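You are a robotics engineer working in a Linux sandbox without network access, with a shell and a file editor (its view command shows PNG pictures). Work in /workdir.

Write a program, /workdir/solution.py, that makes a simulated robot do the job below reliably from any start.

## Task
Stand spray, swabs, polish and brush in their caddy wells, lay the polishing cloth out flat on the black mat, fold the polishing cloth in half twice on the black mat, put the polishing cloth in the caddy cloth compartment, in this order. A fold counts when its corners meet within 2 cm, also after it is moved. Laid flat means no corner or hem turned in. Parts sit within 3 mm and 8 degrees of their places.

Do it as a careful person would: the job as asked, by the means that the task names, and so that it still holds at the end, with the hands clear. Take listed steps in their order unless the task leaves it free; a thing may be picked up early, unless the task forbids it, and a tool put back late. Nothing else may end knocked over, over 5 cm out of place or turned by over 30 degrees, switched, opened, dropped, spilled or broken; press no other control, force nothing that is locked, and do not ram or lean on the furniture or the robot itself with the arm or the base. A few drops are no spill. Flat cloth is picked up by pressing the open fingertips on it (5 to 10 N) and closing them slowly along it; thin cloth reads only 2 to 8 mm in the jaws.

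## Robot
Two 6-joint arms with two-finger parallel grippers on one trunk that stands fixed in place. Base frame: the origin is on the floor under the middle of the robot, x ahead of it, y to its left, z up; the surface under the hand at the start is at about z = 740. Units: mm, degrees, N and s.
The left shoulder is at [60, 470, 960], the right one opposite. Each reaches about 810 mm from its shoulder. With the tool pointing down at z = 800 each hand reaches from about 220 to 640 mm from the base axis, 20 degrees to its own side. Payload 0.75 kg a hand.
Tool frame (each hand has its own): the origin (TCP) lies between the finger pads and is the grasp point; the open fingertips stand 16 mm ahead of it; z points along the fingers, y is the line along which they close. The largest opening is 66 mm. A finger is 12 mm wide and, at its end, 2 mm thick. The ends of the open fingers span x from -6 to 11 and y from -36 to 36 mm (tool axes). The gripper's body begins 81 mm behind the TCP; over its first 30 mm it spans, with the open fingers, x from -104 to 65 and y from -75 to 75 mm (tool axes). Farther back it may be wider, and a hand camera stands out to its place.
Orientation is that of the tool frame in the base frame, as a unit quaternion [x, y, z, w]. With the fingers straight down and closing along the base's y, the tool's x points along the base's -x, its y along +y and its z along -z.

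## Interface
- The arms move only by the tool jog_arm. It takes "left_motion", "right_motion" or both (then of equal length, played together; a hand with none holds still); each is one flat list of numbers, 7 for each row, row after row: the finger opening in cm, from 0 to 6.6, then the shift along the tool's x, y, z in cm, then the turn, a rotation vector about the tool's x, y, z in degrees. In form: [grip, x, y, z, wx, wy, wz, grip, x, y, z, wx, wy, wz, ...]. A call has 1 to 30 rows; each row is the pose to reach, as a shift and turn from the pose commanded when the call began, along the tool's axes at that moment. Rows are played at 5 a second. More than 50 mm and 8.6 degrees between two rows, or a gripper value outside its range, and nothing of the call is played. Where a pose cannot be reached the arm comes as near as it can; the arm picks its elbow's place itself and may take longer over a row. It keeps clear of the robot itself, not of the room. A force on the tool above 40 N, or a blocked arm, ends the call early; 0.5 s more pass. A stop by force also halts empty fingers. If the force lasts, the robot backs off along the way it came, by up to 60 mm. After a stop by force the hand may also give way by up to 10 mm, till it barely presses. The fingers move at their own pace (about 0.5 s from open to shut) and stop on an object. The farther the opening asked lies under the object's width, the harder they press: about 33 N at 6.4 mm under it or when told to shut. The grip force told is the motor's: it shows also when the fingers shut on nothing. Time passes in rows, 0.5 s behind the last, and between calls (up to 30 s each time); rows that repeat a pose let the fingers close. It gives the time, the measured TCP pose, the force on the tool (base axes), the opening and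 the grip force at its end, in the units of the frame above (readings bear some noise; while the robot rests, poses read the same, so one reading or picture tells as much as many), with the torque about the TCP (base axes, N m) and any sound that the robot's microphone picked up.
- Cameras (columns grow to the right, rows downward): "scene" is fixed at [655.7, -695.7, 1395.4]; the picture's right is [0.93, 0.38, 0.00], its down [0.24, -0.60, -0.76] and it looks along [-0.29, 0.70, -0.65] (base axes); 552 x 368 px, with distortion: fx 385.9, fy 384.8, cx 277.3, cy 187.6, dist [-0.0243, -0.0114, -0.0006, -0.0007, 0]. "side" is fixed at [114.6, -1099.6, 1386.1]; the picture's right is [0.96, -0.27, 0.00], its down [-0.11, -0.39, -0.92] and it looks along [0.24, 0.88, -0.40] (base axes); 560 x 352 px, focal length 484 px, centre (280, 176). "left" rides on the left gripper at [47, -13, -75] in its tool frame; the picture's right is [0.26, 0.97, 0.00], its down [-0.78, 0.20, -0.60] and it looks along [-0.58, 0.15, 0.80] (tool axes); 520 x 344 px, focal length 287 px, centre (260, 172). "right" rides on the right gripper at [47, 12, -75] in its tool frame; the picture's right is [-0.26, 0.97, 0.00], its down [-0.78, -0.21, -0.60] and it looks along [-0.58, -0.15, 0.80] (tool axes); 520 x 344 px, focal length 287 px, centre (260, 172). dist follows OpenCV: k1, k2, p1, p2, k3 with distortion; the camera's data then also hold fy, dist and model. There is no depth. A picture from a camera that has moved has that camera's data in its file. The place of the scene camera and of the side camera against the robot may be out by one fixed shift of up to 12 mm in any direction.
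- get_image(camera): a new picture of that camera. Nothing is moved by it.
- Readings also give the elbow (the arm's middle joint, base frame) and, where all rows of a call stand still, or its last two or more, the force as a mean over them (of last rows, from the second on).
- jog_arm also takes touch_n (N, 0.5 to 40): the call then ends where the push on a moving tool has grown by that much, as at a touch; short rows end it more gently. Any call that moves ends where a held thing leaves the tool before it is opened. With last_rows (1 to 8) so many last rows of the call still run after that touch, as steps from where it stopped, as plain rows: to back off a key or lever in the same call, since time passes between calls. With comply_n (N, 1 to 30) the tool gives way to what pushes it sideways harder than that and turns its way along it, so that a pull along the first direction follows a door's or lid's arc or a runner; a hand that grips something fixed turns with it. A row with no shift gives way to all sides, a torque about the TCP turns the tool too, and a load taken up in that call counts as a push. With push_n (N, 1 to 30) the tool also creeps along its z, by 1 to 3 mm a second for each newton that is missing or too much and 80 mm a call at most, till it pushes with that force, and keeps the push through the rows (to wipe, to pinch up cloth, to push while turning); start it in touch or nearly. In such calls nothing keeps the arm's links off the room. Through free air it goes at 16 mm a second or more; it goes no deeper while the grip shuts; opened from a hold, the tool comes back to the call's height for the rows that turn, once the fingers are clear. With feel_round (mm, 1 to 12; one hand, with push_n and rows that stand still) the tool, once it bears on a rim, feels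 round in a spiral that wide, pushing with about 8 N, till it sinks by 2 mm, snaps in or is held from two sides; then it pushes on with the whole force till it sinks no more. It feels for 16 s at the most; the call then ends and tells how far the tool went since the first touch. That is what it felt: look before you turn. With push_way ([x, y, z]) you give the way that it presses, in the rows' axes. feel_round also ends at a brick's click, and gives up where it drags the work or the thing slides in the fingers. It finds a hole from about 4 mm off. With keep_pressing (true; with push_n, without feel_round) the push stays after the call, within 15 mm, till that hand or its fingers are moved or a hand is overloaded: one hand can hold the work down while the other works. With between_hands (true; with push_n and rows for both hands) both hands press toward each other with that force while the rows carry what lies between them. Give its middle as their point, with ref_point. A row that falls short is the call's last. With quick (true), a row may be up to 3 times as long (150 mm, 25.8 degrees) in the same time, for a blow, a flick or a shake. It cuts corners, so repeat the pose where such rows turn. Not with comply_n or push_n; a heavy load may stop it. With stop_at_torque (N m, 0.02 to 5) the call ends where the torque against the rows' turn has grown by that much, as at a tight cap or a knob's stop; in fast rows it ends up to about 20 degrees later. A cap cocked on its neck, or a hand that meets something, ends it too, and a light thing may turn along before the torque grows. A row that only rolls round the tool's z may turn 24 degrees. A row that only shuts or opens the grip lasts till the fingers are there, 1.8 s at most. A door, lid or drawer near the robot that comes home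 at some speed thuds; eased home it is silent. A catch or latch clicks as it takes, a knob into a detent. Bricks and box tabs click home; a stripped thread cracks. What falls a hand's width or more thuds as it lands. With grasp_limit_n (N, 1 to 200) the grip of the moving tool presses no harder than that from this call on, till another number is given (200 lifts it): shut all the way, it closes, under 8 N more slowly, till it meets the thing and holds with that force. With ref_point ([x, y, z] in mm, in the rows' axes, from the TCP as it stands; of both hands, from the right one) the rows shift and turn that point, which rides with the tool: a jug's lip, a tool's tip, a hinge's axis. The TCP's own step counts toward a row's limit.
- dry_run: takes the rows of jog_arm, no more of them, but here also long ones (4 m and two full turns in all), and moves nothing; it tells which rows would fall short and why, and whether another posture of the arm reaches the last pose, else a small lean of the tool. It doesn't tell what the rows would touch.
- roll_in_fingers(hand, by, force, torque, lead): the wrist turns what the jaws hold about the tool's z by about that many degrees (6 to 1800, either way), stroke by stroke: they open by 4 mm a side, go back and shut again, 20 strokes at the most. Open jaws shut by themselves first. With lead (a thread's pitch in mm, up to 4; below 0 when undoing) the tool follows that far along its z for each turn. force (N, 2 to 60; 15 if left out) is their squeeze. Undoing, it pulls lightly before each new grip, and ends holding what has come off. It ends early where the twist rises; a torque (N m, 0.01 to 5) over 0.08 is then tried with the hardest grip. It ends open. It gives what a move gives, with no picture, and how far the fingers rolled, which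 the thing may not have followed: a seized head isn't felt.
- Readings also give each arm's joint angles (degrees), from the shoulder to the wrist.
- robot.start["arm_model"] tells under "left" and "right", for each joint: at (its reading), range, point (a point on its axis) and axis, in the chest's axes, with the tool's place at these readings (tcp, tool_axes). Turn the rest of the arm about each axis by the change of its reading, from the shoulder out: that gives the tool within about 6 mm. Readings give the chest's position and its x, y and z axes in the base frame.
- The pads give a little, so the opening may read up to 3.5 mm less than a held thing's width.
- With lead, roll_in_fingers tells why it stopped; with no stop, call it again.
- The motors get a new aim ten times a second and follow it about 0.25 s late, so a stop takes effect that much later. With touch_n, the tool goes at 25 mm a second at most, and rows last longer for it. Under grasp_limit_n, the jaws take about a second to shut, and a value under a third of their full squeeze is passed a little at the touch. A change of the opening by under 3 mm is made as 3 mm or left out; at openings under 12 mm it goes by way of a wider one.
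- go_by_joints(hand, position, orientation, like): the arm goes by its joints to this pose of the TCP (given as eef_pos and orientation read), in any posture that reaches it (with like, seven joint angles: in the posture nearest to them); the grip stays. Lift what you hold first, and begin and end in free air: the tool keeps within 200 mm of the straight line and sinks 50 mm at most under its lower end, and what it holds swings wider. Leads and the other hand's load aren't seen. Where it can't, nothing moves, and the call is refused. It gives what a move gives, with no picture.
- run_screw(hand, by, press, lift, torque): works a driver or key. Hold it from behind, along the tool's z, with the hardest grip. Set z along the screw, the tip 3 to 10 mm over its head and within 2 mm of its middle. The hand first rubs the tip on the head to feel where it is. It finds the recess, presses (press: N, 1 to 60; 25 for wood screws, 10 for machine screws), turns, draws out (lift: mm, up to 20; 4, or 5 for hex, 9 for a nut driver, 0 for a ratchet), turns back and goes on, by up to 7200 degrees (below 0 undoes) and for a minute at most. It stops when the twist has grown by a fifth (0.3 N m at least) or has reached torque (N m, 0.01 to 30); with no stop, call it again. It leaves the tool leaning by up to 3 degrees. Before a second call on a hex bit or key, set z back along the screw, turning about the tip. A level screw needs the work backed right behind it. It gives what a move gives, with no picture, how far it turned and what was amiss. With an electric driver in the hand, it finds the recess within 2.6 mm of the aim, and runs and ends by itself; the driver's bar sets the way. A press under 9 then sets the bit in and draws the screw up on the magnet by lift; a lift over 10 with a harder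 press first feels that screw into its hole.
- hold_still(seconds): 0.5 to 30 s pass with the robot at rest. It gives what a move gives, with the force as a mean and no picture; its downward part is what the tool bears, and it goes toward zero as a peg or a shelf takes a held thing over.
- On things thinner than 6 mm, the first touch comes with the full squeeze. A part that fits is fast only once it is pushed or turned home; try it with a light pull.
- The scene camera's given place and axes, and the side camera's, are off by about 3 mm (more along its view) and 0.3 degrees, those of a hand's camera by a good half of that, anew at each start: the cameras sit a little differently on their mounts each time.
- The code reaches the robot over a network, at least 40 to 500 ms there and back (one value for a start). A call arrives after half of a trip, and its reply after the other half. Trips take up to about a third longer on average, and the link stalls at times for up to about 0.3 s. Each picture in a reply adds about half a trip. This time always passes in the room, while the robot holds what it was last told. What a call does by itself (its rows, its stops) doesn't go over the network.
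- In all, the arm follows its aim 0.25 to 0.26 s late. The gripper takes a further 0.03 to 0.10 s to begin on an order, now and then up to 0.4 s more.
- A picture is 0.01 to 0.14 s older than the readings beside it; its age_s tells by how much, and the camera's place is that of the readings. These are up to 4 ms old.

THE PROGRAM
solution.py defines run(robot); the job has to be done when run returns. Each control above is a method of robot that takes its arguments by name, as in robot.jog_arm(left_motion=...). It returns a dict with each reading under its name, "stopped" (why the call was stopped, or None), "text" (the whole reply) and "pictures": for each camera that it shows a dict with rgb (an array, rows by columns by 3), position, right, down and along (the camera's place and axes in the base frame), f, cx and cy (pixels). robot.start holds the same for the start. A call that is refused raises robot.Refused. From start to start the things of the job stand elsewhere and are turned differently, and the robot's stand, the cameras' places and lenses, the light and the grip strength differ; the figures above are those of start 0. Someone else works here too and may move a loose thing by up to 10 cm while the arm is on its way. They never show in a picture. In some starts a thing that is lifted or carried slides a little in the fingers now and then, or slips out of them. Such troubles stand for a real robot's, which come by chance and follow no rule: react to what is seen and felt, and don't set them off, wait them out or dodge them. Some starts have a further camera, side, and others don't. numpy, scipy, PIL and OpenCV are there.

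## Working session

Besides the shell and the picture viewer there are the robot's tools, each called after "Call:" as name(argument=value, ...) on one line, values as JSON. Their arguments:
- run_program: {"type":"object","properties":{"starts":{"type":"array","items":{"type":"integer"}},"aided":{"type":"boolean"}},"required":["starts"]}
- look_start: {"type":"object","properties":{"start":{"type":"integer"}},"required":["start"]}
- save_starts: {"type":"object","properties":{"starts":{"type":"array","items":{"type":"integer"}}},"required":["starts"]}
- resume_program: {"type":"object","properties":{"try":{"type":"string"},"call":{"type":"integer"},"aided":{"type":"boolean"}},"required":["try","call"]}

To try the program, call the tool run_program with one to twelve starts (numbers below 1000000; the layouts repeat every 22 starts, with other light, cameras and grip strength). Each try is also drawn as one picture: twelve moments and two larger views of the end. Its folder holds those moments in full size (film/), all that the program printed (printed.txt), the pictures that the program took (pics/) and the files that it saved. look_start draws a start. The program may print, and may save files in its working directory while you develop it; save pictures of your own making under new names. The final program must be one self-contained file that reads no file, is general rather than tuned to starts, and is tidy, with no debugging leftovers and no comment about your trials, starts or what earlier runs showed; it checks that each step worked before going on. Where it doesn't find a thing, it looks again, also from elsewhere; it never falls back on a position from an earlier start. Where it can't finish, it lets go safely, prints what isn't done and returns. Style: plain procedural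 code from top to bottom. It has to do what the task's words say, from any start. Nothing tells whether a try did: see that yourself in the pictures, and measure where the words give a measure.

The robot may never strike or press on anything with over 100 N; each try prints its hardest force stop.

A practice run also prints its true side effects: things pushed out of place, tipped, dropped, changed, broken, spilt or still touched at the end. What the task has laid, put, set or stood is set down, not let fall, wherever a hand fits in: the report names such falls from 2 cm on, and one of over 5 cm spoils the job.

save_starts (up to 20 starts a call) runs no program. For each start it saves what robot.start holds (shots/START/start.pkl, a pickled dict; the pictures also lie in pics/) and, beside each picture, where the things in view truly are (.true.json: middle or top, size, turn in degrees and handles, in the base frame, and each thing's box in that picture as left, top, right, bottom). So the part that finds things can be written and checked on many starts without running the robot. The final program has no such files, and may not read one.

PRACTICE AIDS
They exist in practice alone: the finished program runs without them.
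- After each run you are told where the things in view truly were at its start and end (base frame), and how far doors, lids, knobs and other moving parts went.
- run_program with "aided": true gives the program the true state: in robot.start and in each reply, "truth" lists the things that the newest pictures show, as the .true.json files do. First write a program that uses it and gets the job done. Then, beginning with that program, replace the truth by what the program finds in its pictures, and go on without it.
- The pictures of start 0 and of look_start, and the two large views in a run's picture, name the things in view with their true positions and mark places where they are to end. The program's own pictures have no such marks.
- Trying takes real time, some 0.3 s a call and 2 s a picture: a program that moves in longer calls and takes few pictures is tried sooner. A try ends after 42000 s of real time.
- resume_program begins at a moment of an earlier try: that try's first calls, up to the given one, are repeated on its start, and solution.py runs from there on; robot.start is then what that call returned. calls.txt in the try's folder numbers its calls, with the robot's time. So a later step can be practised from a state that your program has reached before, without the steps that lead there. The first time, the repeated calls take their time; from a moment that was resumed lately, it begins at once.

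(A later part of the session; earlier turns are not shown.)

```bash
cd /workdir && cat src/d_cloth.py
```

```text
# ---------------------------------------------------------------- spreading the cloth

# distance from the end and height of the hands while they lay down what hangs from them
SPREAD_PATH = ((340, 300), (200, 145), (80, 35), (0, 25))
FOLD_PATH = ((205, 160), (145, 125), (35, 25), (0, 18))
HEM, INSET, ALONG_HEM = 7.0, 23.0, 10.0
ASKEW = 0.52


def on_mat(x, y):
    """The place x behind the nearest line of the mat on which the hands work, and y left of its middle."""
    return from_frame(frame("mat"), (max(20 - MAT_HALF[0], 242 - frame("mat")[0]) + x, y))


def best_y(room):
    """How far left of the mat's middle both hands work best, within the room that the cloth leaves."""
    return np.clip(-40 - frame("mat")[1], -room, room)


def lies_on_mat(cloth):
    return (np.abs(to_frame(frame("mat"), cloth.edge)) < MAT_HALF + 4).all()


def hem_end(corner, sign):
    """A corner as the end of the hem that leaves it anticlockwise (1) or clockwise (-1).

    Gives the point, and the headings along that hem and across it.
    """
    return corner.point, corner.bisector - sign * np.pi / 4, corner.bisector + sign * np.pi / 4


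def pinch_place(point, along, across):
    """Where to pinch beside the end of a hem, and the yaws that close across the hem."""
    return point + ALONG_HEM * direction(along) + INSET * direction(across), [along, along + np.pi]


def pull(cloth, corner, end):
    """Draws a corner over the mat to the place end; tells whether a hand could reach it."""
    for hand, sign in product(("right", "left"), (1, -1)):
        goal = end - unit(end - SHOULDER[hand][:2]) * max(norm(end - SHOULDER[hand][:2]) - 565, 0)
        turn = np.clip(0.7 * wrap(frame("mat")[2] - 0.9 - corner.bisector), -0.8, 0.8)
        grips = best_grips({hand: grip_options(hand, *pinch_place(*hem_end(corner, sign)), turn, goal)})
        if grips:
            if pinch(cloth, grips, 32.0, 45, thickest=9):
                ends = {hand: (goal, grips[hand][1] + turn, 0.0)}
                carry([(between(grips, ends, share), 25, 0) for share in (0.3, 0.6, 1)], None, 100)
                smooth_out(ends)
            return True
    return False


def spread(cloth, hold):
    """Lifts the cloth at two places and lays it out on the mat; tells whether the hands could reach them.

    A hem that faces the robot stays on its side. Otherwise the hands go away from the robot, so that the
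    corners that hang lowest come to lie where they are best reached.
    """
    yaw = frame("mat")[2] + (0 if hold.facing else 0.15)
    middle = on_mat(25, best_y(28)) if hold.facing else on_mat(max(275, 545 - on_mat(0, 0)[0]), best_y(20) + 20)
    for hands in (HANDS,) if hold.facing else (HANDS[::-1], HANDS):
        places, options, turns, corners = dict(zip(hands, hold.places)), {}, {}, {}
        if abs(wrap(heading(places["left"][0] - places["right"][0]) - np.pi / 2)) > 1.75:
            continue
        for hand in HANDS:
            point, along, across = places[hand]
            corners[hand] = middle + SIGN[hand] * hold.length / 2 * direction(yaw + np.pi / 2)
            turns[hand] = wrap(yaw - SIGN[hand] * np.pi / 2 - along)
            options[hand] = grip_options(hand, *pinch_place(point, along, across), turns[hand], corners[hand])
            options[hand] += [(cost + 0.4, grip) for cost, grip in
                              grip_options(hand, *pinch_place(point, across, along), turns[hand], corners[hand])
                              if not hold.facing]
        grips = best_grips(options)
        if grips:
            S.held = [grip[0] for grip in grips.values()]
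            if pinch(cloth, grips, 32.0, 45, thickest=9):
                ends = {hand: (from_frame(np.r_[corners[hand], turns[hand]], xy - places[hand][0]), start + turns[hand], 0)
                        for hand, (xy, start, _) in grips.items()}
                level = best_grips({hand: grip_options(hand, xy, [end]) for hand, (xy, end, _) in ends.items()})
                drag_lay(grips, level or ends, yaw if hold.facing else yaw + np.pi, SPREAD_PATH, 0.0)
                if level:
                    smooth_out(level)
                else:
                    let_go(ends, yaw, roll=0.0)
                S.held = list(corners.values())
            return True
    return False


def find_holds(cloth, corners):
    """Pairs of places at which two hands might lift the cloth, each with its promise of laying it flat.

    Best are both ends of a hem, then a corner and a place along its hem, then any two tips far apart.
    """
    holds, count = [], len(cloth.edge)
    for a, b in permutations(corners, 2):
        arc, chord, places = (b.index - a.index) % count, norm(a.point - b.point), [hem_end(a, 1), hem_end(b, -1)]
        hem = np.exp(-((arc - SIDE + 8) / 40) ** 2) * ramp(chord, 200, 245) * ramp(chord, SIDE + 20, SIDE + 8)
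        holds += [(weight * hem * a.quality * b.quality, places, SIDE - 3, facing)
                  for facing, weight in ((True, 1.6), (False, 0.6))]
        if arc < count / 2 and chord > 180:
            holds.append((0.02 * (chord / SIDE) ** 2 * (0.5 + a.quality + b.quality), places, min(chord - 15, 345), False))
    for corner, sign, arc in product(corners, (1, -1), range(280, 160, -22)):
        run = cloth.edge[(corner.index + sign * np.arange(arc)) % count]
        along = heading(run[-30] - run[-1])
        place = (run[-1], along, along - sign * np.pi / 2)
        innermost = pinch_place(*place)[0] + 16 * direction(place[2])
        if cv2.pointPolygonTest(cloth.edge.astype(np.float32), tuple(innermost), True) > 4:
            score = 0.25 * corner.quality * (arc / 280) ** 2 * ramp(norm(run[-1] - run[0]) / arc, 0.88, 0.97)
            holds.append((score, [hem_end(corner, sign), place][::sign], arc, False))
    return [SimpleNamespace(score=score, places=places, length=length, facing=facing)
            for score, places, length, facing in sorted(holds, key=lambda hold: -hold[0]) if score > 0.001]


def open_up(cloth, history, dice):
    """Takes one step with a cloth that does not lie flat; returns its name.

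    The places that were held last count for less, as they did not lead to a flat cloth.
    """
    corners = find_corners(cloth)
    for corner in corners:
        fresh = min([ramp(norm(corner.point - xy), 40, 100) for xy in S.held], default=1)
        corner.quality = (corner.quality + 0.05) * (0.3 + 0.7 * fresh) * dice.uniform(0.8, 1)
    corners.sort(key=lambda corner: -corner.quality)
    S.held = []
    dbg("corners", [(c.point, round(c.quality, 2), true_corner(c.point)) for c in corners if c.quality > 0.1 or true_corner(c.point)])
    for corner in [] if history else corners:
        end = on_mat(55, min(to_frame(frame("mat"), corner.point)[1] + 140, 120))
        if corner.quality > 0.1 and unit(cloth.middle - corner.point)[0] > 0.65 and pull(cloth, corner, end):
            return "pull"
    for rank, hold in enumerate(find_holds(cloth, corners)):
        labels = [true_corner(place[0]) for place in hold.places]
        if spread(cloth, hold):
            dbg("hold", rank, hold.score, int(hold.length), labels)
            return "spread" if hold.facing else "turn"
    if any(pull(cloth, corner, on_mat(100, 0) + 0.3 * (corner.point - cloth.middle)) for corner in corners):
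        return "pull"
    raise Unfinished("the cloth lies out of reach")


def draw_flat(cloth, box):
    """Draws the cloth away by its far corners, which unrolls the near hem; tells whether there was room for it."""
    _, right, left, _ = box.corners
    along = unit(left - right)
    away = np.array([along[1], -along[0]])
    depth, side = to_frame(np.r_[(left + right) / 2, heading(away)], cloth.edge).T
    near = (depth < -SIDE / 2) & (cloth.inward @ away > 0.6)
    distance = np.clip(2 * (SIDE + depth[near].max()) + 20, 40, 110) if near.any() else 110
    x, y = to_frame(frame("mat"), (left + right) / 2)
    x = min(x + distance, MAT_HALF[0] - 70)
    distance = x - to_frame(frame("mat"), (left + right) / 2)[0]
    y += np.clip(best_y(28) - y, -distance / 3, distance / 3)
    yaw = heading(away) + np.clip(wrap(frame("mat")[2] - heading(away)), -distance / 600, distance / 600)
    goal, now = np.r_[from_frame(frame("mat"), (x, y)), yaw], np.r_[(left + right) / 2, heading(away)]
    grips, shifts = {}, {}
    for hand, back in product(HANDS, range(110, 10, -8)):
        place = np.array([-back, SIGN[hand] * (norm(left - right) / 2 - 14)])
        start, end = from_frame(now, place), from_frame(goal, place + [0, SIGN[hand] * (SIDE - norm(left - right)) / 2])
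        options = grip_options(hand, end, [heading(end - SHOULDER[hand][:2])])
        if options and options[0][1][2] < 0.65 and reachable(hand, *tip_pose((start, *options[0][1][1:]))):
            grips[hand], shifts[hand] = (start, *options[0][1][1:]), end - start
    dbg("draw_flat", distance, {hand: (to_frame(now, grips[hand][0]), shifts[hand]) for hand in grips})
    if distance < 25 or len(grips) < 2:
        return False
    goals = hover(cloth, grips, 0.0, 60)
    if goals:
        touch_down(goals, 4.0)
        move({hand: [(aim(hand)[0] + at(shifts[hand], 0), aim(hand)[1])] for hand in HANDS}, 30)
        rise({hand: (p + at(shifts[hand], 0), axes) for hand, (p, axes) in goals.items()}, 28, 20)
    return True


def iron(cloth, box):
    """Presses on the ends of the shorter diagonal and draws them apart, which takes out the creases between them."""
    right = norm(box.tips[:2] - box.tips[2:]).argmin()
    out = unit(box.tips[right + 2] - box.tips[right])
    places = {"left": box.tips[right + 2] - 10 * out, "right": box.tips[right] + 10 * out}
    grips = best_grips({hand: [(cost, (xy, *grip[1:])) for cost, grip in
                               grip_options(hand, xy + 20 * SIGN[hand] * out, [heading(xy - SHOULDER[hand][:2])])]
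                        for hand, xy in places.items()})
    goals = grips and hover(cloth, grips, 0.0, 60)
    if goals:
        touch_down(goals, 8.0)
        shifts = {hand: SIGN[hand] * 22 * at(out, 0) for hand in HANDS}
        move({hand: [(aim(hand)[0] + shifts[hand], aim(hand)[1])] for hand in HANDS}, 12)
        S.reading = S.robot.hold_still(seconds=2)
        dbg("ironed", right, mism())
        rise({hand: (p + shifts[hand], axes) for hand, (p, axes) in goals.items()}, 28, 20)
    return bool(grips)


def is_flat(cloth, box, slack):
    """No corner or hem is turned in, and no side falls short by more than slack."""
    return (cloth.share > 0.94 and box.hollow < 10 and box.dents.max() < 12 and box.sides.min() > SIDE - slack
            and lies_on_mat(cloth))


def flatten(cloth, box, history):
    """Takes one step with a cloth that lies nearly flat; returns its name, or None if none is of use."""
    recent = history[max([k for k, step in enumerate(history) if step not in ("draw", "iron")], default=0):]
    far_side_whole = box.sides[1] > SIDE - 28 and box.dents[1:3].max() < 12
    near_side_whole = box.sides[::2].min() > SIDE - 18 and max(box.hollow, *box.dents[::3]) < 9 and lies_on_mat(cloth)
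    if cloth.share > 0.8 and far_side_whole and not near_side_whole and recent.count("draw") < 2:
        if draw_flat(cloth, box):
            return "draw"
    taut = norm(box.tips[:2] - box.tips[2:]).min() > SIDE * np.sqrt(2) - V["taut"] and box.sides.min() > SIDE - 14
    if cloth.share > 0.92 and box.dents.max() < 14 and not taut and recent.count("iron") < 2 and iron(cloth, box):
        return "iron"
    return None


# ---------------------------------------------------------------- folding and stowing the cloth

def line_grips(line, insets, end, across_end):
    """Grips at the ends of a fold's line (left end first), and the same grips with the line's middle at end."""
    across = heading(line[0] - line[1])
    turn = wrap(across_end - across)
    places = {hand: xy - SIGN[hand] * inset * direction(across) for hand, xy, inset in zip(HANDS, line, insets)}
    span = norm(places["left"] - places["right"])
    ends = {hand: end + SIGN[hand] * span / 2 * direction(across_end) for hand in HANDS}
    grips = best_grips({hand: grip_options(hand, places[hand], [across, across + np.pi], turn, ends[hand])
                        for hand in HANDS}, 24.0)
    return grips, grips and {hand: (ends[hand], yaw + turn, lean * (hand == "left"))
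                             for hand, (_, yaw, lean) in grips.items()}


def fold_first(cloth, box):
    """The spine is laid askew, so that both hands reach the ends of the next fold's line."""
    near_right, far_right, far_left, near_left = box.corners
    way = frame("mat")[2] - ASKEW
    end = on_mat(150, best_y(18)) - SIDE / 4 * direction(way)
    grips, ends = line_grips([(near_left + far_left) / 2, (near_right + far_right) / 2], (HEM, HEM), end, way + np.pi / 2)
    if grips and pinch(cloth, grips, 30.0, 170):
        drag_lay(grips, ends, way, FOLD_PATH, V["roll1"])
        let_go(ends, way, roll=V["roll1"])
        S.held = [grip[0] for grip in ends.values()]
    return bool(grips)


def grip_ridge(hand, axes):
    """Lets go of the ridge between the pressing fingertips and takes it again above its foot."""
    foot = pose(hand)[0]
    for height in (V["h"], 9.0, 3.0, 12.0):
        set_grip(hand, max(grip_width(hand), 23.0))
        rise({hand: (foot, axes)}, 25)
        set_grip(hand, 30.0, 2)
        goal = {hand: (foot + height * UP, axes)}
        lower(goal, 4.0)
        settle(goal, 2.5, 3)
        at_ = pose(hand)[0] - foot; snap(hand)
        work_fingers(goal, 0.0, 0)
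        dbg("TRY", hand[0], at_.round(), grip_width(hand), snap(hand) and "", mism())
        if 1.0 < grip_width(hand) < 5.5:
            return True
    return False


def fold_second(cloth, box):
    """The left hand lifts the spine first: that makes the lower layer follow the right hand's pinch."""
    near_right, far_right, far_left, near_left = box.corners
    spine, hem = (near_left + near_right) / 2, (far_left + far_right) / 2
    way = frame("mat")[2] + np.pi + ASKEW
    end = on_mat(185, np.clip(-30 - frame("mat")[1], -60, 100))
    grips, ends = line_grips([spine, hem], (HEM, 9.0), end, way - np.pi / 2)
    goals = grips and hover(cloth, grips, 34.0, 170)
    if not goals:
        return bool(grips)
    left, right = ({hand: goals[hand]} for hand in HANDS)
    set_grip("right", 47.0, 2)
    touch_down(right, 3.0)
    touch_down(left, 6.0)
    work_fingers(left, 0.0, 6.0)
    if grip_width("left") > 5.5:
        grip_ridge("left", goals["left"][1])
    xy, yaw, lean = grips["left"]
    rise({"left": tip_pose((xy + 10 * unit(hem - spine), yaw, lean + 0.12), 6)}, 50)
    work_fingers(right, 23.0, 3.0)
    dbg("half", [grip_width(hand) for hand in HANDS], snap("right") and "", mism())
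    grip_ridge("right", goals["right"][1])
    rise(goals, 50)
    drag_lay(grips, ends, way, FOLD_PATH, V["roll2"])
    let_go(ends, way, roll=V["roll2"])
    S.held = [grip[0] for grip in ends.values()]
    return True


def trail(points, towards):
    """The headings that a cloth takes up while it is drawn along these points."""
    headings = [towards]
    for step in np.diff(points, axis=0):
        headings.append(headings[-1] + norm(step) / 140 * np.sin(heading(step) - headings[-1]))
    return np.array(headings)


def stow(cloth, box):
    """Takes the folded cloth by its closed corner and draws it over the wall into the compartment."""
    closed, _, loose, _ = box.corners
    towards, final = heading(closed - loose), frame("caddy")[2] + np.pi / 4
    inner, force, height = 30.0, 4.0, 42.0
    opening, inward = inner + 10, -direction(towards)
    xy = closed + (inner - opening / 2) * inward
    start = closed + inner * inward
    end = from_frame(frame("caddy"), COMPARTMENT + [78, 84] - 0.5 * inner)
    routes = []
    for x, y in product(range(-110, -20, 10), range(-140, -20, 20)):
        via = from_frame(frame("caddy"), (x, y))
        points = np.r_[np.linspace(start, via, 9), np.linspace(via, end, 9)[1:]]
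        headings = trail(points, towards)
        routes.append((300 * abs(headings[-1] - final) + norm(via - start) + norm(end - via), points, headings))
    _, points, headings = min(routes, key=lambda route: route[0])
    dbg("route", to_frame(frame("caddy"), points[[0, 8, 16]]).ravel(), np.degrees(headings[[0, 8, 16]] - final))
    grips = best_grips({"left": grip_options("left", xy, [towards - np.pi / 2], final - towards, end)})
    if grips and pinch(cloth, grips, opening, 100, force, 9, at(inward, 0)):
        _, yaw, lean = grips["left"]
        ends = {"left": (end, yaw + final - towards, 0.0)}
        carry([({"left": (point, yaw + now - towards, lean * max(1 - k / 6, 0))}, height, 0.4 * ramp(k, 8, 13))
               for k, (point, now) in enumerate(zip(points, headings))], final, 60)
        dbg("lay", grip_width("left"), mism())
        let_go(ends, final, 16, 0.4)
    return bool(grips)


def fold_and_stow_cloth():
    """Looks at the cloth, takes the step that its shape calls for, and looks again."""
    folds, history, dice, S.held = 0, [], np.random.default_rng(0), []
    for _ in range(V["steps"]):
        park(*HANDS)
        cloth = see_cloth()
        if not cloth:
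            raise Unfinished("the cloth was not found")
        box = fit_box(cloth, frame("mat")[2] + (0 if not folds or cloth.share > 0.8 else -ASKEW if cloth.share > 0.4 else np.pi + ASKEW))
        report(history, cloth, box); checkpoint(str(len(history)), history=history, folds=folds)
        if history[-1:] == ["stow"] and not lies_on_mat(cloth):
            return
        if step := flatten(cloth, box, history):
            folds = 0
        elif is_flat(cloth, box, 19) and fold_first(cloth, box):
            folds, step = 1, "fold1"
        elif folds and 0.44 < cloth.share < 0.56 and box.depth < 158 and 280 < box.width < 318 and fold_second(cloth, box):
            folds, step = 2, "fold2"
        elif folds == 2 and cloth.share < 0.29 and box.dents.max() < 20 and stow(cloth, box):
            step = "stow"
        else:
            folds, step = 0, open_up(cloth, history, dice)
        history.append(step)
    raise Unfinished("the cloth is not folded and stowed")
```

```bash
cd /workdir && cat dev/sum.py dev/common.py dev/e14.py && cat src/c_hands.py src/c_see.py
```

```text
"""sum.py rundirs: one line per cloth step (env X = more line kinds)"""
import sys,re,os
for d in sorted(sys.argv[1:],key=lambda d:(d.split('_')[0],int(d.split('start')[-1].strip('/')))):
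    L=open(d+'/dbg.txt').read().split('\n')
    v=[l[l.index('{'):].replace("'",'').replace(': ','=').replace(', ',',') for l in L if '] variant' in l]
    out=f"== {d[5:]} {v[0] if v else ''} {L[-2]} {L[-4][-60:] if 'Error' in L[-4] or 'Unfin' in L[-4] else ''}"; on=False
    for l in L:
        l=re.sub(r'np\.float64\(([-\d.]+)\)',r'\1',l)
        if '] SEE ' in l: on=True; out+='\n '+l[1:l.index(' ')]+' '+l[l.index('SEE')+4:l.index('|')+1]
        elif on and l.startswith('[') and '] ' in l:
            w=l[l.index(']')+2:].strip()
            if w.startswith('REPLY'):
                w='LOST'+re.search(r'\((\w)',w)[1] if 'held thing left' in w else 'OOR' if 'out of reach' in w else w[6:50]
                if not out.endswith(w+';'): out+=' '+w+';'
            elif w.startswith('corners'): out+=' '+w[w.index('pairs')+6:].replace("'",'').replace(', ',',')[:42]+';'
            elif w.split()[0] in ('shut','thick','TRY')+tuple(os.environ.get('X','').split()) or (w.startswith('shifts') and 'None' in w):
                out+=' '+w.replace(', ',',').replace('  ',' ')[:110]+';'
            elif w.startswith('wiped'): out+=' '+w[:7]+';'
    print(out)


import os
START=int(os.getcwd().split('start')[-1].split('_')[0]) if 'start' in os.getcwd() else 0
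V={}
def mism(way=None):
    snap('scene'); t=truth('polishing')
    if not t: return ''
    c=np.array(t['own_corners']); d=lambda i,j:int(norm(c[i]-c[j]))
    out='D%d,%d,%d,%d,%d,%d top%d'%(d(0,3),d(1,2),d(0,1),d(3,2),d(0,2),d(1,3),t['top_z']-740)
    if way is not None:
        l=np.c_[to_frame(np.r_[c[:,:2].mean(0),way],c),c[:,2]-740]; out+=' '+''.join('(%d,%d,%d)'%tuple(np.round(p)) for p in l)
    return out
def true_corner(p,r=25):
    t=truth('polishing')
    if not t: return ''
    d=norm(np.array(t['own_corners'])[:,:2]-p); return 'c%d:%d'%(d.argmin(),d.min()) if d.min()<r else ''
def report(history,cloth,box):
    I=lambda v:','.join('%d'%round(x) for x in v); m=mism(box.yaw if cloth.share<0.56 and history[-1:] and history[-1][:4] in('fold','stow') else None); t=truth('polishing')
    dbg('SEE',(history or ['-'])[-1],'s%.2f'%cloth.share,'%dx%d'%(box.depth,box.width),'S'+I(box.sides),'d'+I(box.dents),'h%d'%box.hollow,'o%.2f'%t['lies_open'] if t else '',m,'|',np.degrees(box.yaw),to_frame(frame('mat'),cloth.middle),tcloth())
STARTS=[0,2,4,8,12,15,16,5,14,19,20,21]
def variant(k):
    V.update(steps=11,taut=[12,12,40][k%3],roll1=0.6,roll2=[0.3,0.6][k%2],h=5.0); dbg('variant',{k:V[k] for k in ('taut','roll2')})
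def run(robot):
    begin(robot); variant(STARTS.index(START))
    park(*HANDS); find_mat(); find_caddy(); snap('scene')
    near={n:truth(TRUE[n]) and (np.abs(to_frame(frame('mat'),truth(TRUE[n])['centre']))<MAT_HALF+45).all() for n in BOTTLES}
    for n in BOTTLES:
        if near[n]: stand_bottle(n)
    fold_and_stow_cloth()


# ---------------------------------------------------------------- handling cloth
# A grip is the place of the fingertips on the table with the tool's yaw and lean: (xy, yaw, lean).

# balls that enclose a hand: middle in the tool's frame, and radius
HAND_BALLS = np.array([(-80, 0, -112, 30), (0, -40, -95, 34), (0, 40, -95, 34), (45, 0, -85, 20),
                       (0, 0, -150, 45), (0, 0, -200, 45), (0, 0, -40, 26)], float)
PLATFORM_FRONT, PLATFORM_TOP = 173.0, 848.0
PRESS_DRIFT = 3.5
SIGN = {"left": 1, "right": -1}


def hand_gap(first, second):
    """The free room between two hands at these poses."""
    a, b = (p + HAND_BALLS[:, :3] @ axes.T for p, axes in (first, second))
    return (norm(a[:, None] - b) - HAND_BALLS[:, 3] - HAND_BALLS[:, 3:]).min()


def tip_pose(grip, height=0.0):
    """The tool pose whose lowest fingertip edge is this high over the grip's place."""
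    xy, yaw, lean = grip
    axes = tool_axes(yaw, lean)
    return at(xy, TABLE + height) - TIP * axes[:, 2] - np.interp(lean, [-0.15, 0.15], [-6, 9]) * axes[:, 0], axes


def clear_of_room(p, axes):
    """The hand keeps off the robot's platform, and its body stays higher than the caddy."""
    x, _, z = (p + HAND_BALLS[:-1, :3] @ axes.T - HAND_BALLS[:-1, 3:]).T
    return ((x > PLATFORM_FRONT) | (z > PLATFORM_TOP)).all() and z.min() > CADDY_TOP + 12


def grip_options(hand, xy, yaws, turn=0.0, end=None):
    """The grips at a place that the hand reaches and can then turn on its way to end, each with a cost."""
    outward = heading(xy - SHOULDER[hand][:2])
    later = outward if end is None else heading(end - SHOULDER[hand][:2])
    options = []
    for yaw in outward + wrap(np.asarray(yaws) - outward):
        twist = max(abs(yaw - outward), abs(yaw + turn - later))
        for lean in np.radians(np.arange(-28, 41, 4)) if twist < 2.4 else []:
            poses = [tip_pose((xy, yaw, lean), height) for height in (0, 50)]
            if all(reachable(hand, *goal) for goal in poses) and clear_of_room(*poses[0]):
                options.append((abs(lean) + lean ** 2 + 0.05 * twist ** 2, (xy, yaw, lean)))
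    return sorted(options, key=lambda option: option[0])


def best_grips(options, room=17.0):
    """The cheapest grips of one or two hands that leave this room between them, or None."""
    for choice in sorted(product(*options.values()), key=lambda choice: sum(cost for cost, _ in choice)):
        grips = {hand: grip for hand, (_, grip) in zip(options, choice)}
        poses = [tip_pose(grip) for grip in grips.values()]
        read = [as_read(hand, *goal) for hand, goal in zip(grips, poses)]
        if len(grips) == 1 or min(hand_gap(*poses), hand_gap(*read)) > room:
            return grips
    return None


def tipped(axes, way, angle):
    """Tips the fingers towards the heading way."""
    return rot(angle * np.array([np.sin(way), -np.cos(way), 0])) @ axes


def air_pose(hand, grip, height, way=None, roll=0.0):
    """Holds the fingertips over a grip's place, tipped towards the heading way by roll, or as reach demands."""
    p, axes = tip_pose(grip, height)
    tip, outward = p + TIP * axes[:, 2], heading(p - SHOULDER[hand])
    way = outward if way is None else way
    tips = (tipped(tipped(axes, way, np.clip(angle, -0.6, 0.6)), outward, max(abs(angle) - 0.6, 0))
            for angle in sorted(np.arange(-1.48, 1.5, 0.04), key=lambda angle: abs(angle - roll)))
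    axes = next((option for option in tips if reachable(hand, tip - TIP * option[:, 2], option)), axes)
    return tip - TIP * axes[:, 2], axes


def shifted(grips, shift):
    return {hand: (xy + shift, yaw, lean) for hand, (xy, yaw, lean) in grips.items()}


def between(first, last, share):
    """Grips part of the way from first to last; the line between two hands turns rather than shortens."""
    middles = [np.mean([grip[0] for grip in grips.values()], 0) for grips in (first, last)]
    grips = {}
    for hand in first:
        a, b = first[hand][0] - middles[0], last[hand][0] - middles[1]
        arm = direction(heading(a) + share * wrap(heading(b) - heading(a))) * (norm(a) + share * (norm(b) - norm(a)))
        grips[hand] = (middles[0] + share * (middles[1] - middles[0]) + arm,
                       *(u + share * (v - u) for u, v in zip(first[hand][1:], last[hand][1:])))
    return grips


def lower(goals, step=7.0):
    """Takes the hands straight down to their (position, axes) while working off the sideways error."""
    drop = max(pose(hand)[0][2] - goal[0][2] for hand, goal in goals.items())
    for rise in np.linspace(drop, 0, int(max(drop, 0) / step) + 2)[1:]:
        for hand in goals:
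            rebase(hand, 0.7, 0.4)
        move({hand: [(p + rise * UP, axes)] for hand, (p, axes) in goals.items()}, 5 * step + 10)


def press(hand, force):
    """Presses the fingertips down; they stay pressed until the hand is moved."""
    play({hand: [(*aim(hand), S.opening[hand])] * 10}, push_n=force,
         push_way=[float(v) for v in -S.command[hand][1][2]])


def work_fingers(hands, opening, force, anchor=np.zeros(3)):
    """Slowly takes the pressing fingertips to an opening; the finger on the side of anchor stays where it is."""
    for _ in range(3):
        count = int(max(abs(grip_width(hand) - opening) for hand in hands) / 4.5) + 2
        rows = {hand: [(aim(hand)[0] + anchor * (grip_width(hand) - width) / 2, aim(hand)[1], width)
                       for width in [*np.linspace(grip_width(hand), opening, count)[1:], opening]] for hand in hands}
        if not play(rows, **({"push_n": force} if force else {})):
            break


def hover(cloth, grips, opening, radius):
    """Brings the fingertips over their places, after a look at the outline within a radius of each.

    Returns the poses just above the cloth, or None if it is no longer there.
    """
    move({hand: [air_pose(hand, grip, 170), air_pose(hand, grip, 115)] for hand, grip in grips.items()},
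         openings={hand: opening for hand in grips})
    shifts = {hand: sight_shift(look(hand), cloth, grip[0], radius) for hand, grip in grips.items()}
    dbg("shifts", shifts)
    if any(shift is None for shift in shifts.values()):
        return None
    goals = {hand: tip_pose((xy + shifts[hand] - PRESS_DRIFT * unit(xy - SHOULDER[hand][:2]), yaw, lean), 6)
             for hand, (xy, yaw, lean) in grips.items()}
    move({hand: [(p + 35 * UP, axes)] for hand, (p, axes) in goals.items()})
    return goals


def touch_down(goals, force):
    lower(goals)
    for hand in goals if force else []:
        press(hand, force)
    dbg("pressed", {hand: (pose(hand)[0] - goals[hand][0], S.opening[hand] and snap(hand) and "") for hand in goals})


def rise(goals, height, speed=40.0):
    """Lifts pressing hands off the table, to this height above their (position, axes)."""
    move({hand: [(aim(hand)[0] + height * UP, aim(hand)[1])] for hand in goals}, speed)
    for hand in goals:
        rebase(hand, 0.8, 0.3)
    move({hand: [(p + height * UP, axes)] for hand, (p, axes) in goals.items()}, speed)


def pinch(cloth, grips, opening, radius, force=7.0, thickest=5.0, anchor=np.zeros(3)):
    """Presses the open fingertips on the cloth and closes them along it; tells whether every hand holds it."""
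    goals = hover(cloth, grips, opening, radius)
    if not goals:
        return False
    touch_down(goals, force)
    work_fingers(grips, 0.0, force, anchor)
    goals = {hand: (p + anchor * opening / 2, axes) for hand, (p, axes) in goals.items()}
    if max(map(grip_width, grips)) > thickest:
        dbg("thick", [grip_width(hand) for hand in grips])
        play({hand: [(*aim(hand), 0.0)] * 10 for hand in grips})
    dbg("shut", [grip_width(hand) for hand in grips])
    if not all(0.7 < grip_width(hand) < thickest for hand in grips):
        work_fingers(grips, opening + 4, force)
    rise(goals, 28)
    dbg("pinched", [grip_width(hand) for hand in grips])
    return all(0.7 < grip_width(hand) < thickest for hand in grips)


def carry(stations, way, speed):
    """Takes the holding hands through stations of (grips, height, roll towards the heading way)."""
    move({hand: [air_pose(hand, grips[hand], height, way, roll) for grips, height, roll in stations]
          for hand in stations[0][0]}, speed)
    for hand in stations[0][0]:
        rebase(hand, 0.5, 0.3)


def drag_lay(grips, ends, way, path, roll=0.35):
    """Lifts pinched cloth till it hangs, and lays it out behind the hands as they come back against the heading way.

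    The path holds their distances from the ends, and their heights.
    """
    reach, top = path[0]
    above = shifted(ends, min(reach, 210) * direction(way))
    carry([(grips, top / 2, 0), (grips, top, 0)], way, 90)
    carry([(between(grips, above, share), top, 0) for share in (0.25, 0.5, 0.75, 1)], way, 90)
    for index, (distance, height) in enumerate(path):
        carry([(shifted(ends, distance * direction(way)), height, roll * index / (len(path) - 1))], way, 80)
        if index == 0:
            S.reading = S.robot.hold_still(seconds=1)
        if index in (0, len(path) - 1): dbg("hang" if index == 0 else "lay", [grip_width(hand) for hand in grips], mism(way))


def let_go(ends, way, height=7.0, roll=0.35):
    """Lowers the pinched cloth, opens the fingers and draws them back."""
    goals = {hand: air_pose(hand, grip, height, way, roll) for hand, grip in ends.items()}
    lower(goals)
    work_fingers(ends, 24.0, 0)
    backs = {hand: 30 * axes[:, 2] * reachable(hand, p - 20 * axes[:, 2], axes) for hand, (p, axes) in goals.items()}
    move({hand: [(at(p - backs[hand], p[2] + 42), axes)] for hand, (p, axes) in goals.items()}, 60)


def smooth_out(ends):
    """Sets the pinching fingertips down and spreads the cloth between them."""
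    goals = {hand: tip_pose(grip, 5.0) for hand, grip in ends.items()}
    lower(goals)
    work_fingers(ends, 16.0, 0)
    for hand in ends:
        press(hand, 6.0)
    work_fingers(ends, 56.0, 6.0)
    rise(goals, 50, 80)


# ---------------------------------------------------------------- seeing the cloth

SIDE = 298.0
CELL = 1.5


def cloth_colour(view):
    """How much each pixel looks like the light blue cloth, also where the blue is overexposed."""
    r, g, b = np.moveaxis(view.rgb / view.light[..., None], -1, 0)
    glare = ramp(view.raw[..., 2] * 1.0, 235, 250) * ramp(view.raw[..., 1] * 1.0 - view.raw[..., 0], 10, 25)
    return np.maximum(ramp(b - r, 0.12, 0.42) * ramp(b - g, -0.05, 0.05) * ramp(g - r, 0.03, 0.13), glare)


def cloth_layers(views, xy, z):
    """For each view, how cloth-coloured these points look; nan where it does not see them."""
    layers = []
    for view in views:
        pixels = project(view, at(xy, z))
        layers.append(np.where(sample(view.free, pixels) > 0.99, sample(cloth_colour(view), pixels), np.nan))
    return np.array(layers)


def map_cloth(views, z=TABLE + 2):
    """The anticlockwise outline, in steps of 1 mm, of what all views show as cloth at this height, or None."""
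    grid = table_grid(frame("mat")[:2] + [20, 60], (380, 440), CELL)
    shown = (np.nan_to_num(np.fmin.reduce(cloth_layers(views, grid, z))) > 0.5).astype(np.uint8)
    for operation, size in ((cv2.MORPH_OPEN, 3), (cv2.MORPH_CLOSE, 5)):
        shown = cv2.morphologyEx(shown, operation, np.ones((size, size), np.uint8))
    contours = cv2.findContours(shown, cv2.RETR_EXTERNAL, cv2.CHAIN_APPROX_NONE)[0]
    contour = max(contours, key=cv2.contourArea, default=None)
    if contour is None or cv2.contourArea(contour) * CELL ** 2 < 3000:
        return None
    edge = gaussian_filter1d(grid[contour[:, 0, 1], contour[:, 0, 0]], 1.2, axis=0, mode="wrap")
    if cv2.contourArea(edge.astype(np.float32), True) < 0:
        edge = edge[::-1]
    length = np.r_[0, np.cumsum(norm(np.diff(edge, axis=0)))]
    edge = np.stack([np.interp(np.arange(length[-1]), length, column) for column in edge.T], -1)
    inward = unit(np.roll(edge, -2, 0) - np.roll(edge, 2, 0))[:, ::-1] * [-1, 1]
    edge -= CELL / 2 * inward
    moments = cv2.moments(edge.astype(np.float32))
    unseen = np.isnan(cloth_layers(views, edge - 5 * inward, z)).all(0)
    return SimpleNamespace(views=views, edge=edge, inward=inward, unseen=edge[unseen], share=moments["m00"] / SIDE ** 2,
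                           middle=np.array([moments["m10"], moments["m01"]]) / moments["m00"])


def see_cloth():
    """Maps the cloth with both hands' cameras, and looks again where its outline leaves their sight."""
    cloth = map_cloth([snap("scene")])
    guess, spread, views = cloth.middle if cloth else frame("mat")[:2], 70.0, []
    for _ in range(3):
        for hand in HANDS:
            across = direction(heading(guess - SHOULDER[hand][:2]) + np.pi / 2)
            for shift in (-spread, spread):
                views.append(calibrate(snap_at(hand, at(guess + shift * across, TABLE), 400, row=0.05)))
            park(hand)
        cloth = map_cloth(views)
        if cloth and len(cloth.unseen) < 8:
            break
        guess, spread = (cloth.unseen.mean(0), spread) if cloth else (frame("mat")[:2], 2 * spread)
    return cloth


def sight_shift(view, cloth, point, radius):
    """How far the outline round a point lies from where it was mapped; None if it is no longer there."""
    near = norm(cloth.edge - point) < radius
    lines = cloth.edge[near, None] + cloth.inward[near, None] * np.arange(-11.75, 12, 0.5)[:, None]
    profiles = cloth_layers([view], lines, TABLE + 2)[0]
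    seen = np.isfinite(profiles).all(1)
    found = seen & (profiles[:, :3].mean(1) < 0.3) & (profiles[:, -3:].mean(1) > 0.7)
    dbg("sight_shift", view.name, near.sum(), seen.sum(), found.sum())
    if found.sum() < 0.3 * seen.sum():
        return None
    normals, depths = cloth.inward[near][found], 12 - 0.5 * (profiles[found] > 0.5).sum(1)
    return np.linalg.solve(normals.T @ normals + 8 * np.eye(2), normals.T @ depths)


def fit_line(points):
    """A point on the line through these points, and its direction from the first to the last."""
    middle = points.mean(0)
    along = np.linalg.svd(points - middle, full_matrices=False)[2][0]
    return middle, along * np.sign(along @ (points[-1] - points[0]))


def crossing(first, second):
    (a, u), (b, v) = first, second
    return a + u * np.linalg.lstsq(np.c_[u, -v], b - a, rcond=None)[0][0]


def fit_box(cloth, way):
    """The outline as a four-sided figure, seen along about the heading way.

    Gives the least rectangle's yaw, depth and width; the corners (near right, far right, far left, near left),
    the outline's tips next to them, how far these fall short and the distance from each tip to the next;
    and the depth of the outline's deepest hollow.
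    """
    middle, _, angle = cv2.minAreaRect(cloth.edge.astype(np.float32))
    yaw = way + wrap(4 * (np.radians(angle) - way)) / 4
    local = to_frame(np.r_[middle, yaw], cloth.edge)
    half = np.abs(local).max(0)
    nearest = np.c_[half + local, half - local].argmin(1)
    lines = []
    for side in range(4):
        points = cloth.edge[nearest == side]
        kept = points if len(points) > 20 else cloth.edge
        for _ in range(4):
            a, u = fit_line(kept)
            off = np.abs((kept - a) @ [u[1], -u[0]])
            kept = kept[off <= np.percentile(off, 88)]
        lines.append((a, u))
    corners = np.array([crossing(lines[side], lines[(side + 1) % 4]) for side in range(4)])
    tips = cloth.edge[(cloth.edge @ direction(yaw + np.radians([-135, -45, 45, 135]))).argmax(0)]
    hull = cv2.convexHull(cloth.edge.astype(np.float32))
    return SimpleNamespace(yaw=yaw, depth=2 * half[0], width=2 * half[1], corners=corners, tips=tips,
                           dents=norm(cloth.edge[:, None] - corners).min(0), sides=norm(np.roll(tips, -1, 0) - tips),
                           hollow=max(cv2.pointPolygonTest(hull, tuple(point), True) for point in cloth.edge[::3]))


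def find_corners(cloth):
    """The points of the outline, each with how much it looks like one of the cloth's own corners lying flat."""
    edge, count = cloth.edge, len(cloth.edge)
    ahead, behind = unit(np.roll(edge, -18, 0) - edge), unit(edge - np.roll(edge, 18, 0))
    bend = np.arctan2(behind[:, 0] * ahead[:, 1] - behind[:, 1] * ahead[:, 0], (ahead * behind).sum(1))
    disc = table_grid((0, 0), (12, 12), 1.0).reshape(-1, 2)
    disc = disc[norm(disc) < 12]
    corners = []
    for i in np.flatnonzero((bend > 0.45) & (bend == maximum_filter1d(bend, 31, mode="wrap"))):
        lines = [fit_line(edge[(i + sign * np.arange(5, 26)) % count]) for sign in (1, -1)]
        point = crossing(*lines) if norm(crossing(*lines) - edge[i]) < 10 else edge[i]
        angle, bisector = np.arccos(np.clip(lines[0][1] @ lines[1][1], -1, 1)), unit(lines[0][1] + lines[1][1])
        inside = unit(disc) @ bisector > np.cos(angle / 2)
        wrong = np.abs(cloth_layers(cloth.views, point + disc, TABLE + 2) - inside).mean(1)
        wrong = wrong[np.isfinite(wrong)].mean() if np.isfinite(wrong).any() else 0.2
        quality = 1 / (1 + ((angle - np.pi / 2) / 0.35) ** 2) / (1 + (wrong / 0.1) ** 3)
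        corners.append(SimpleNamespace(index=i, point=point, bisector=heading(bisector), quality=quality))
    return corners
```

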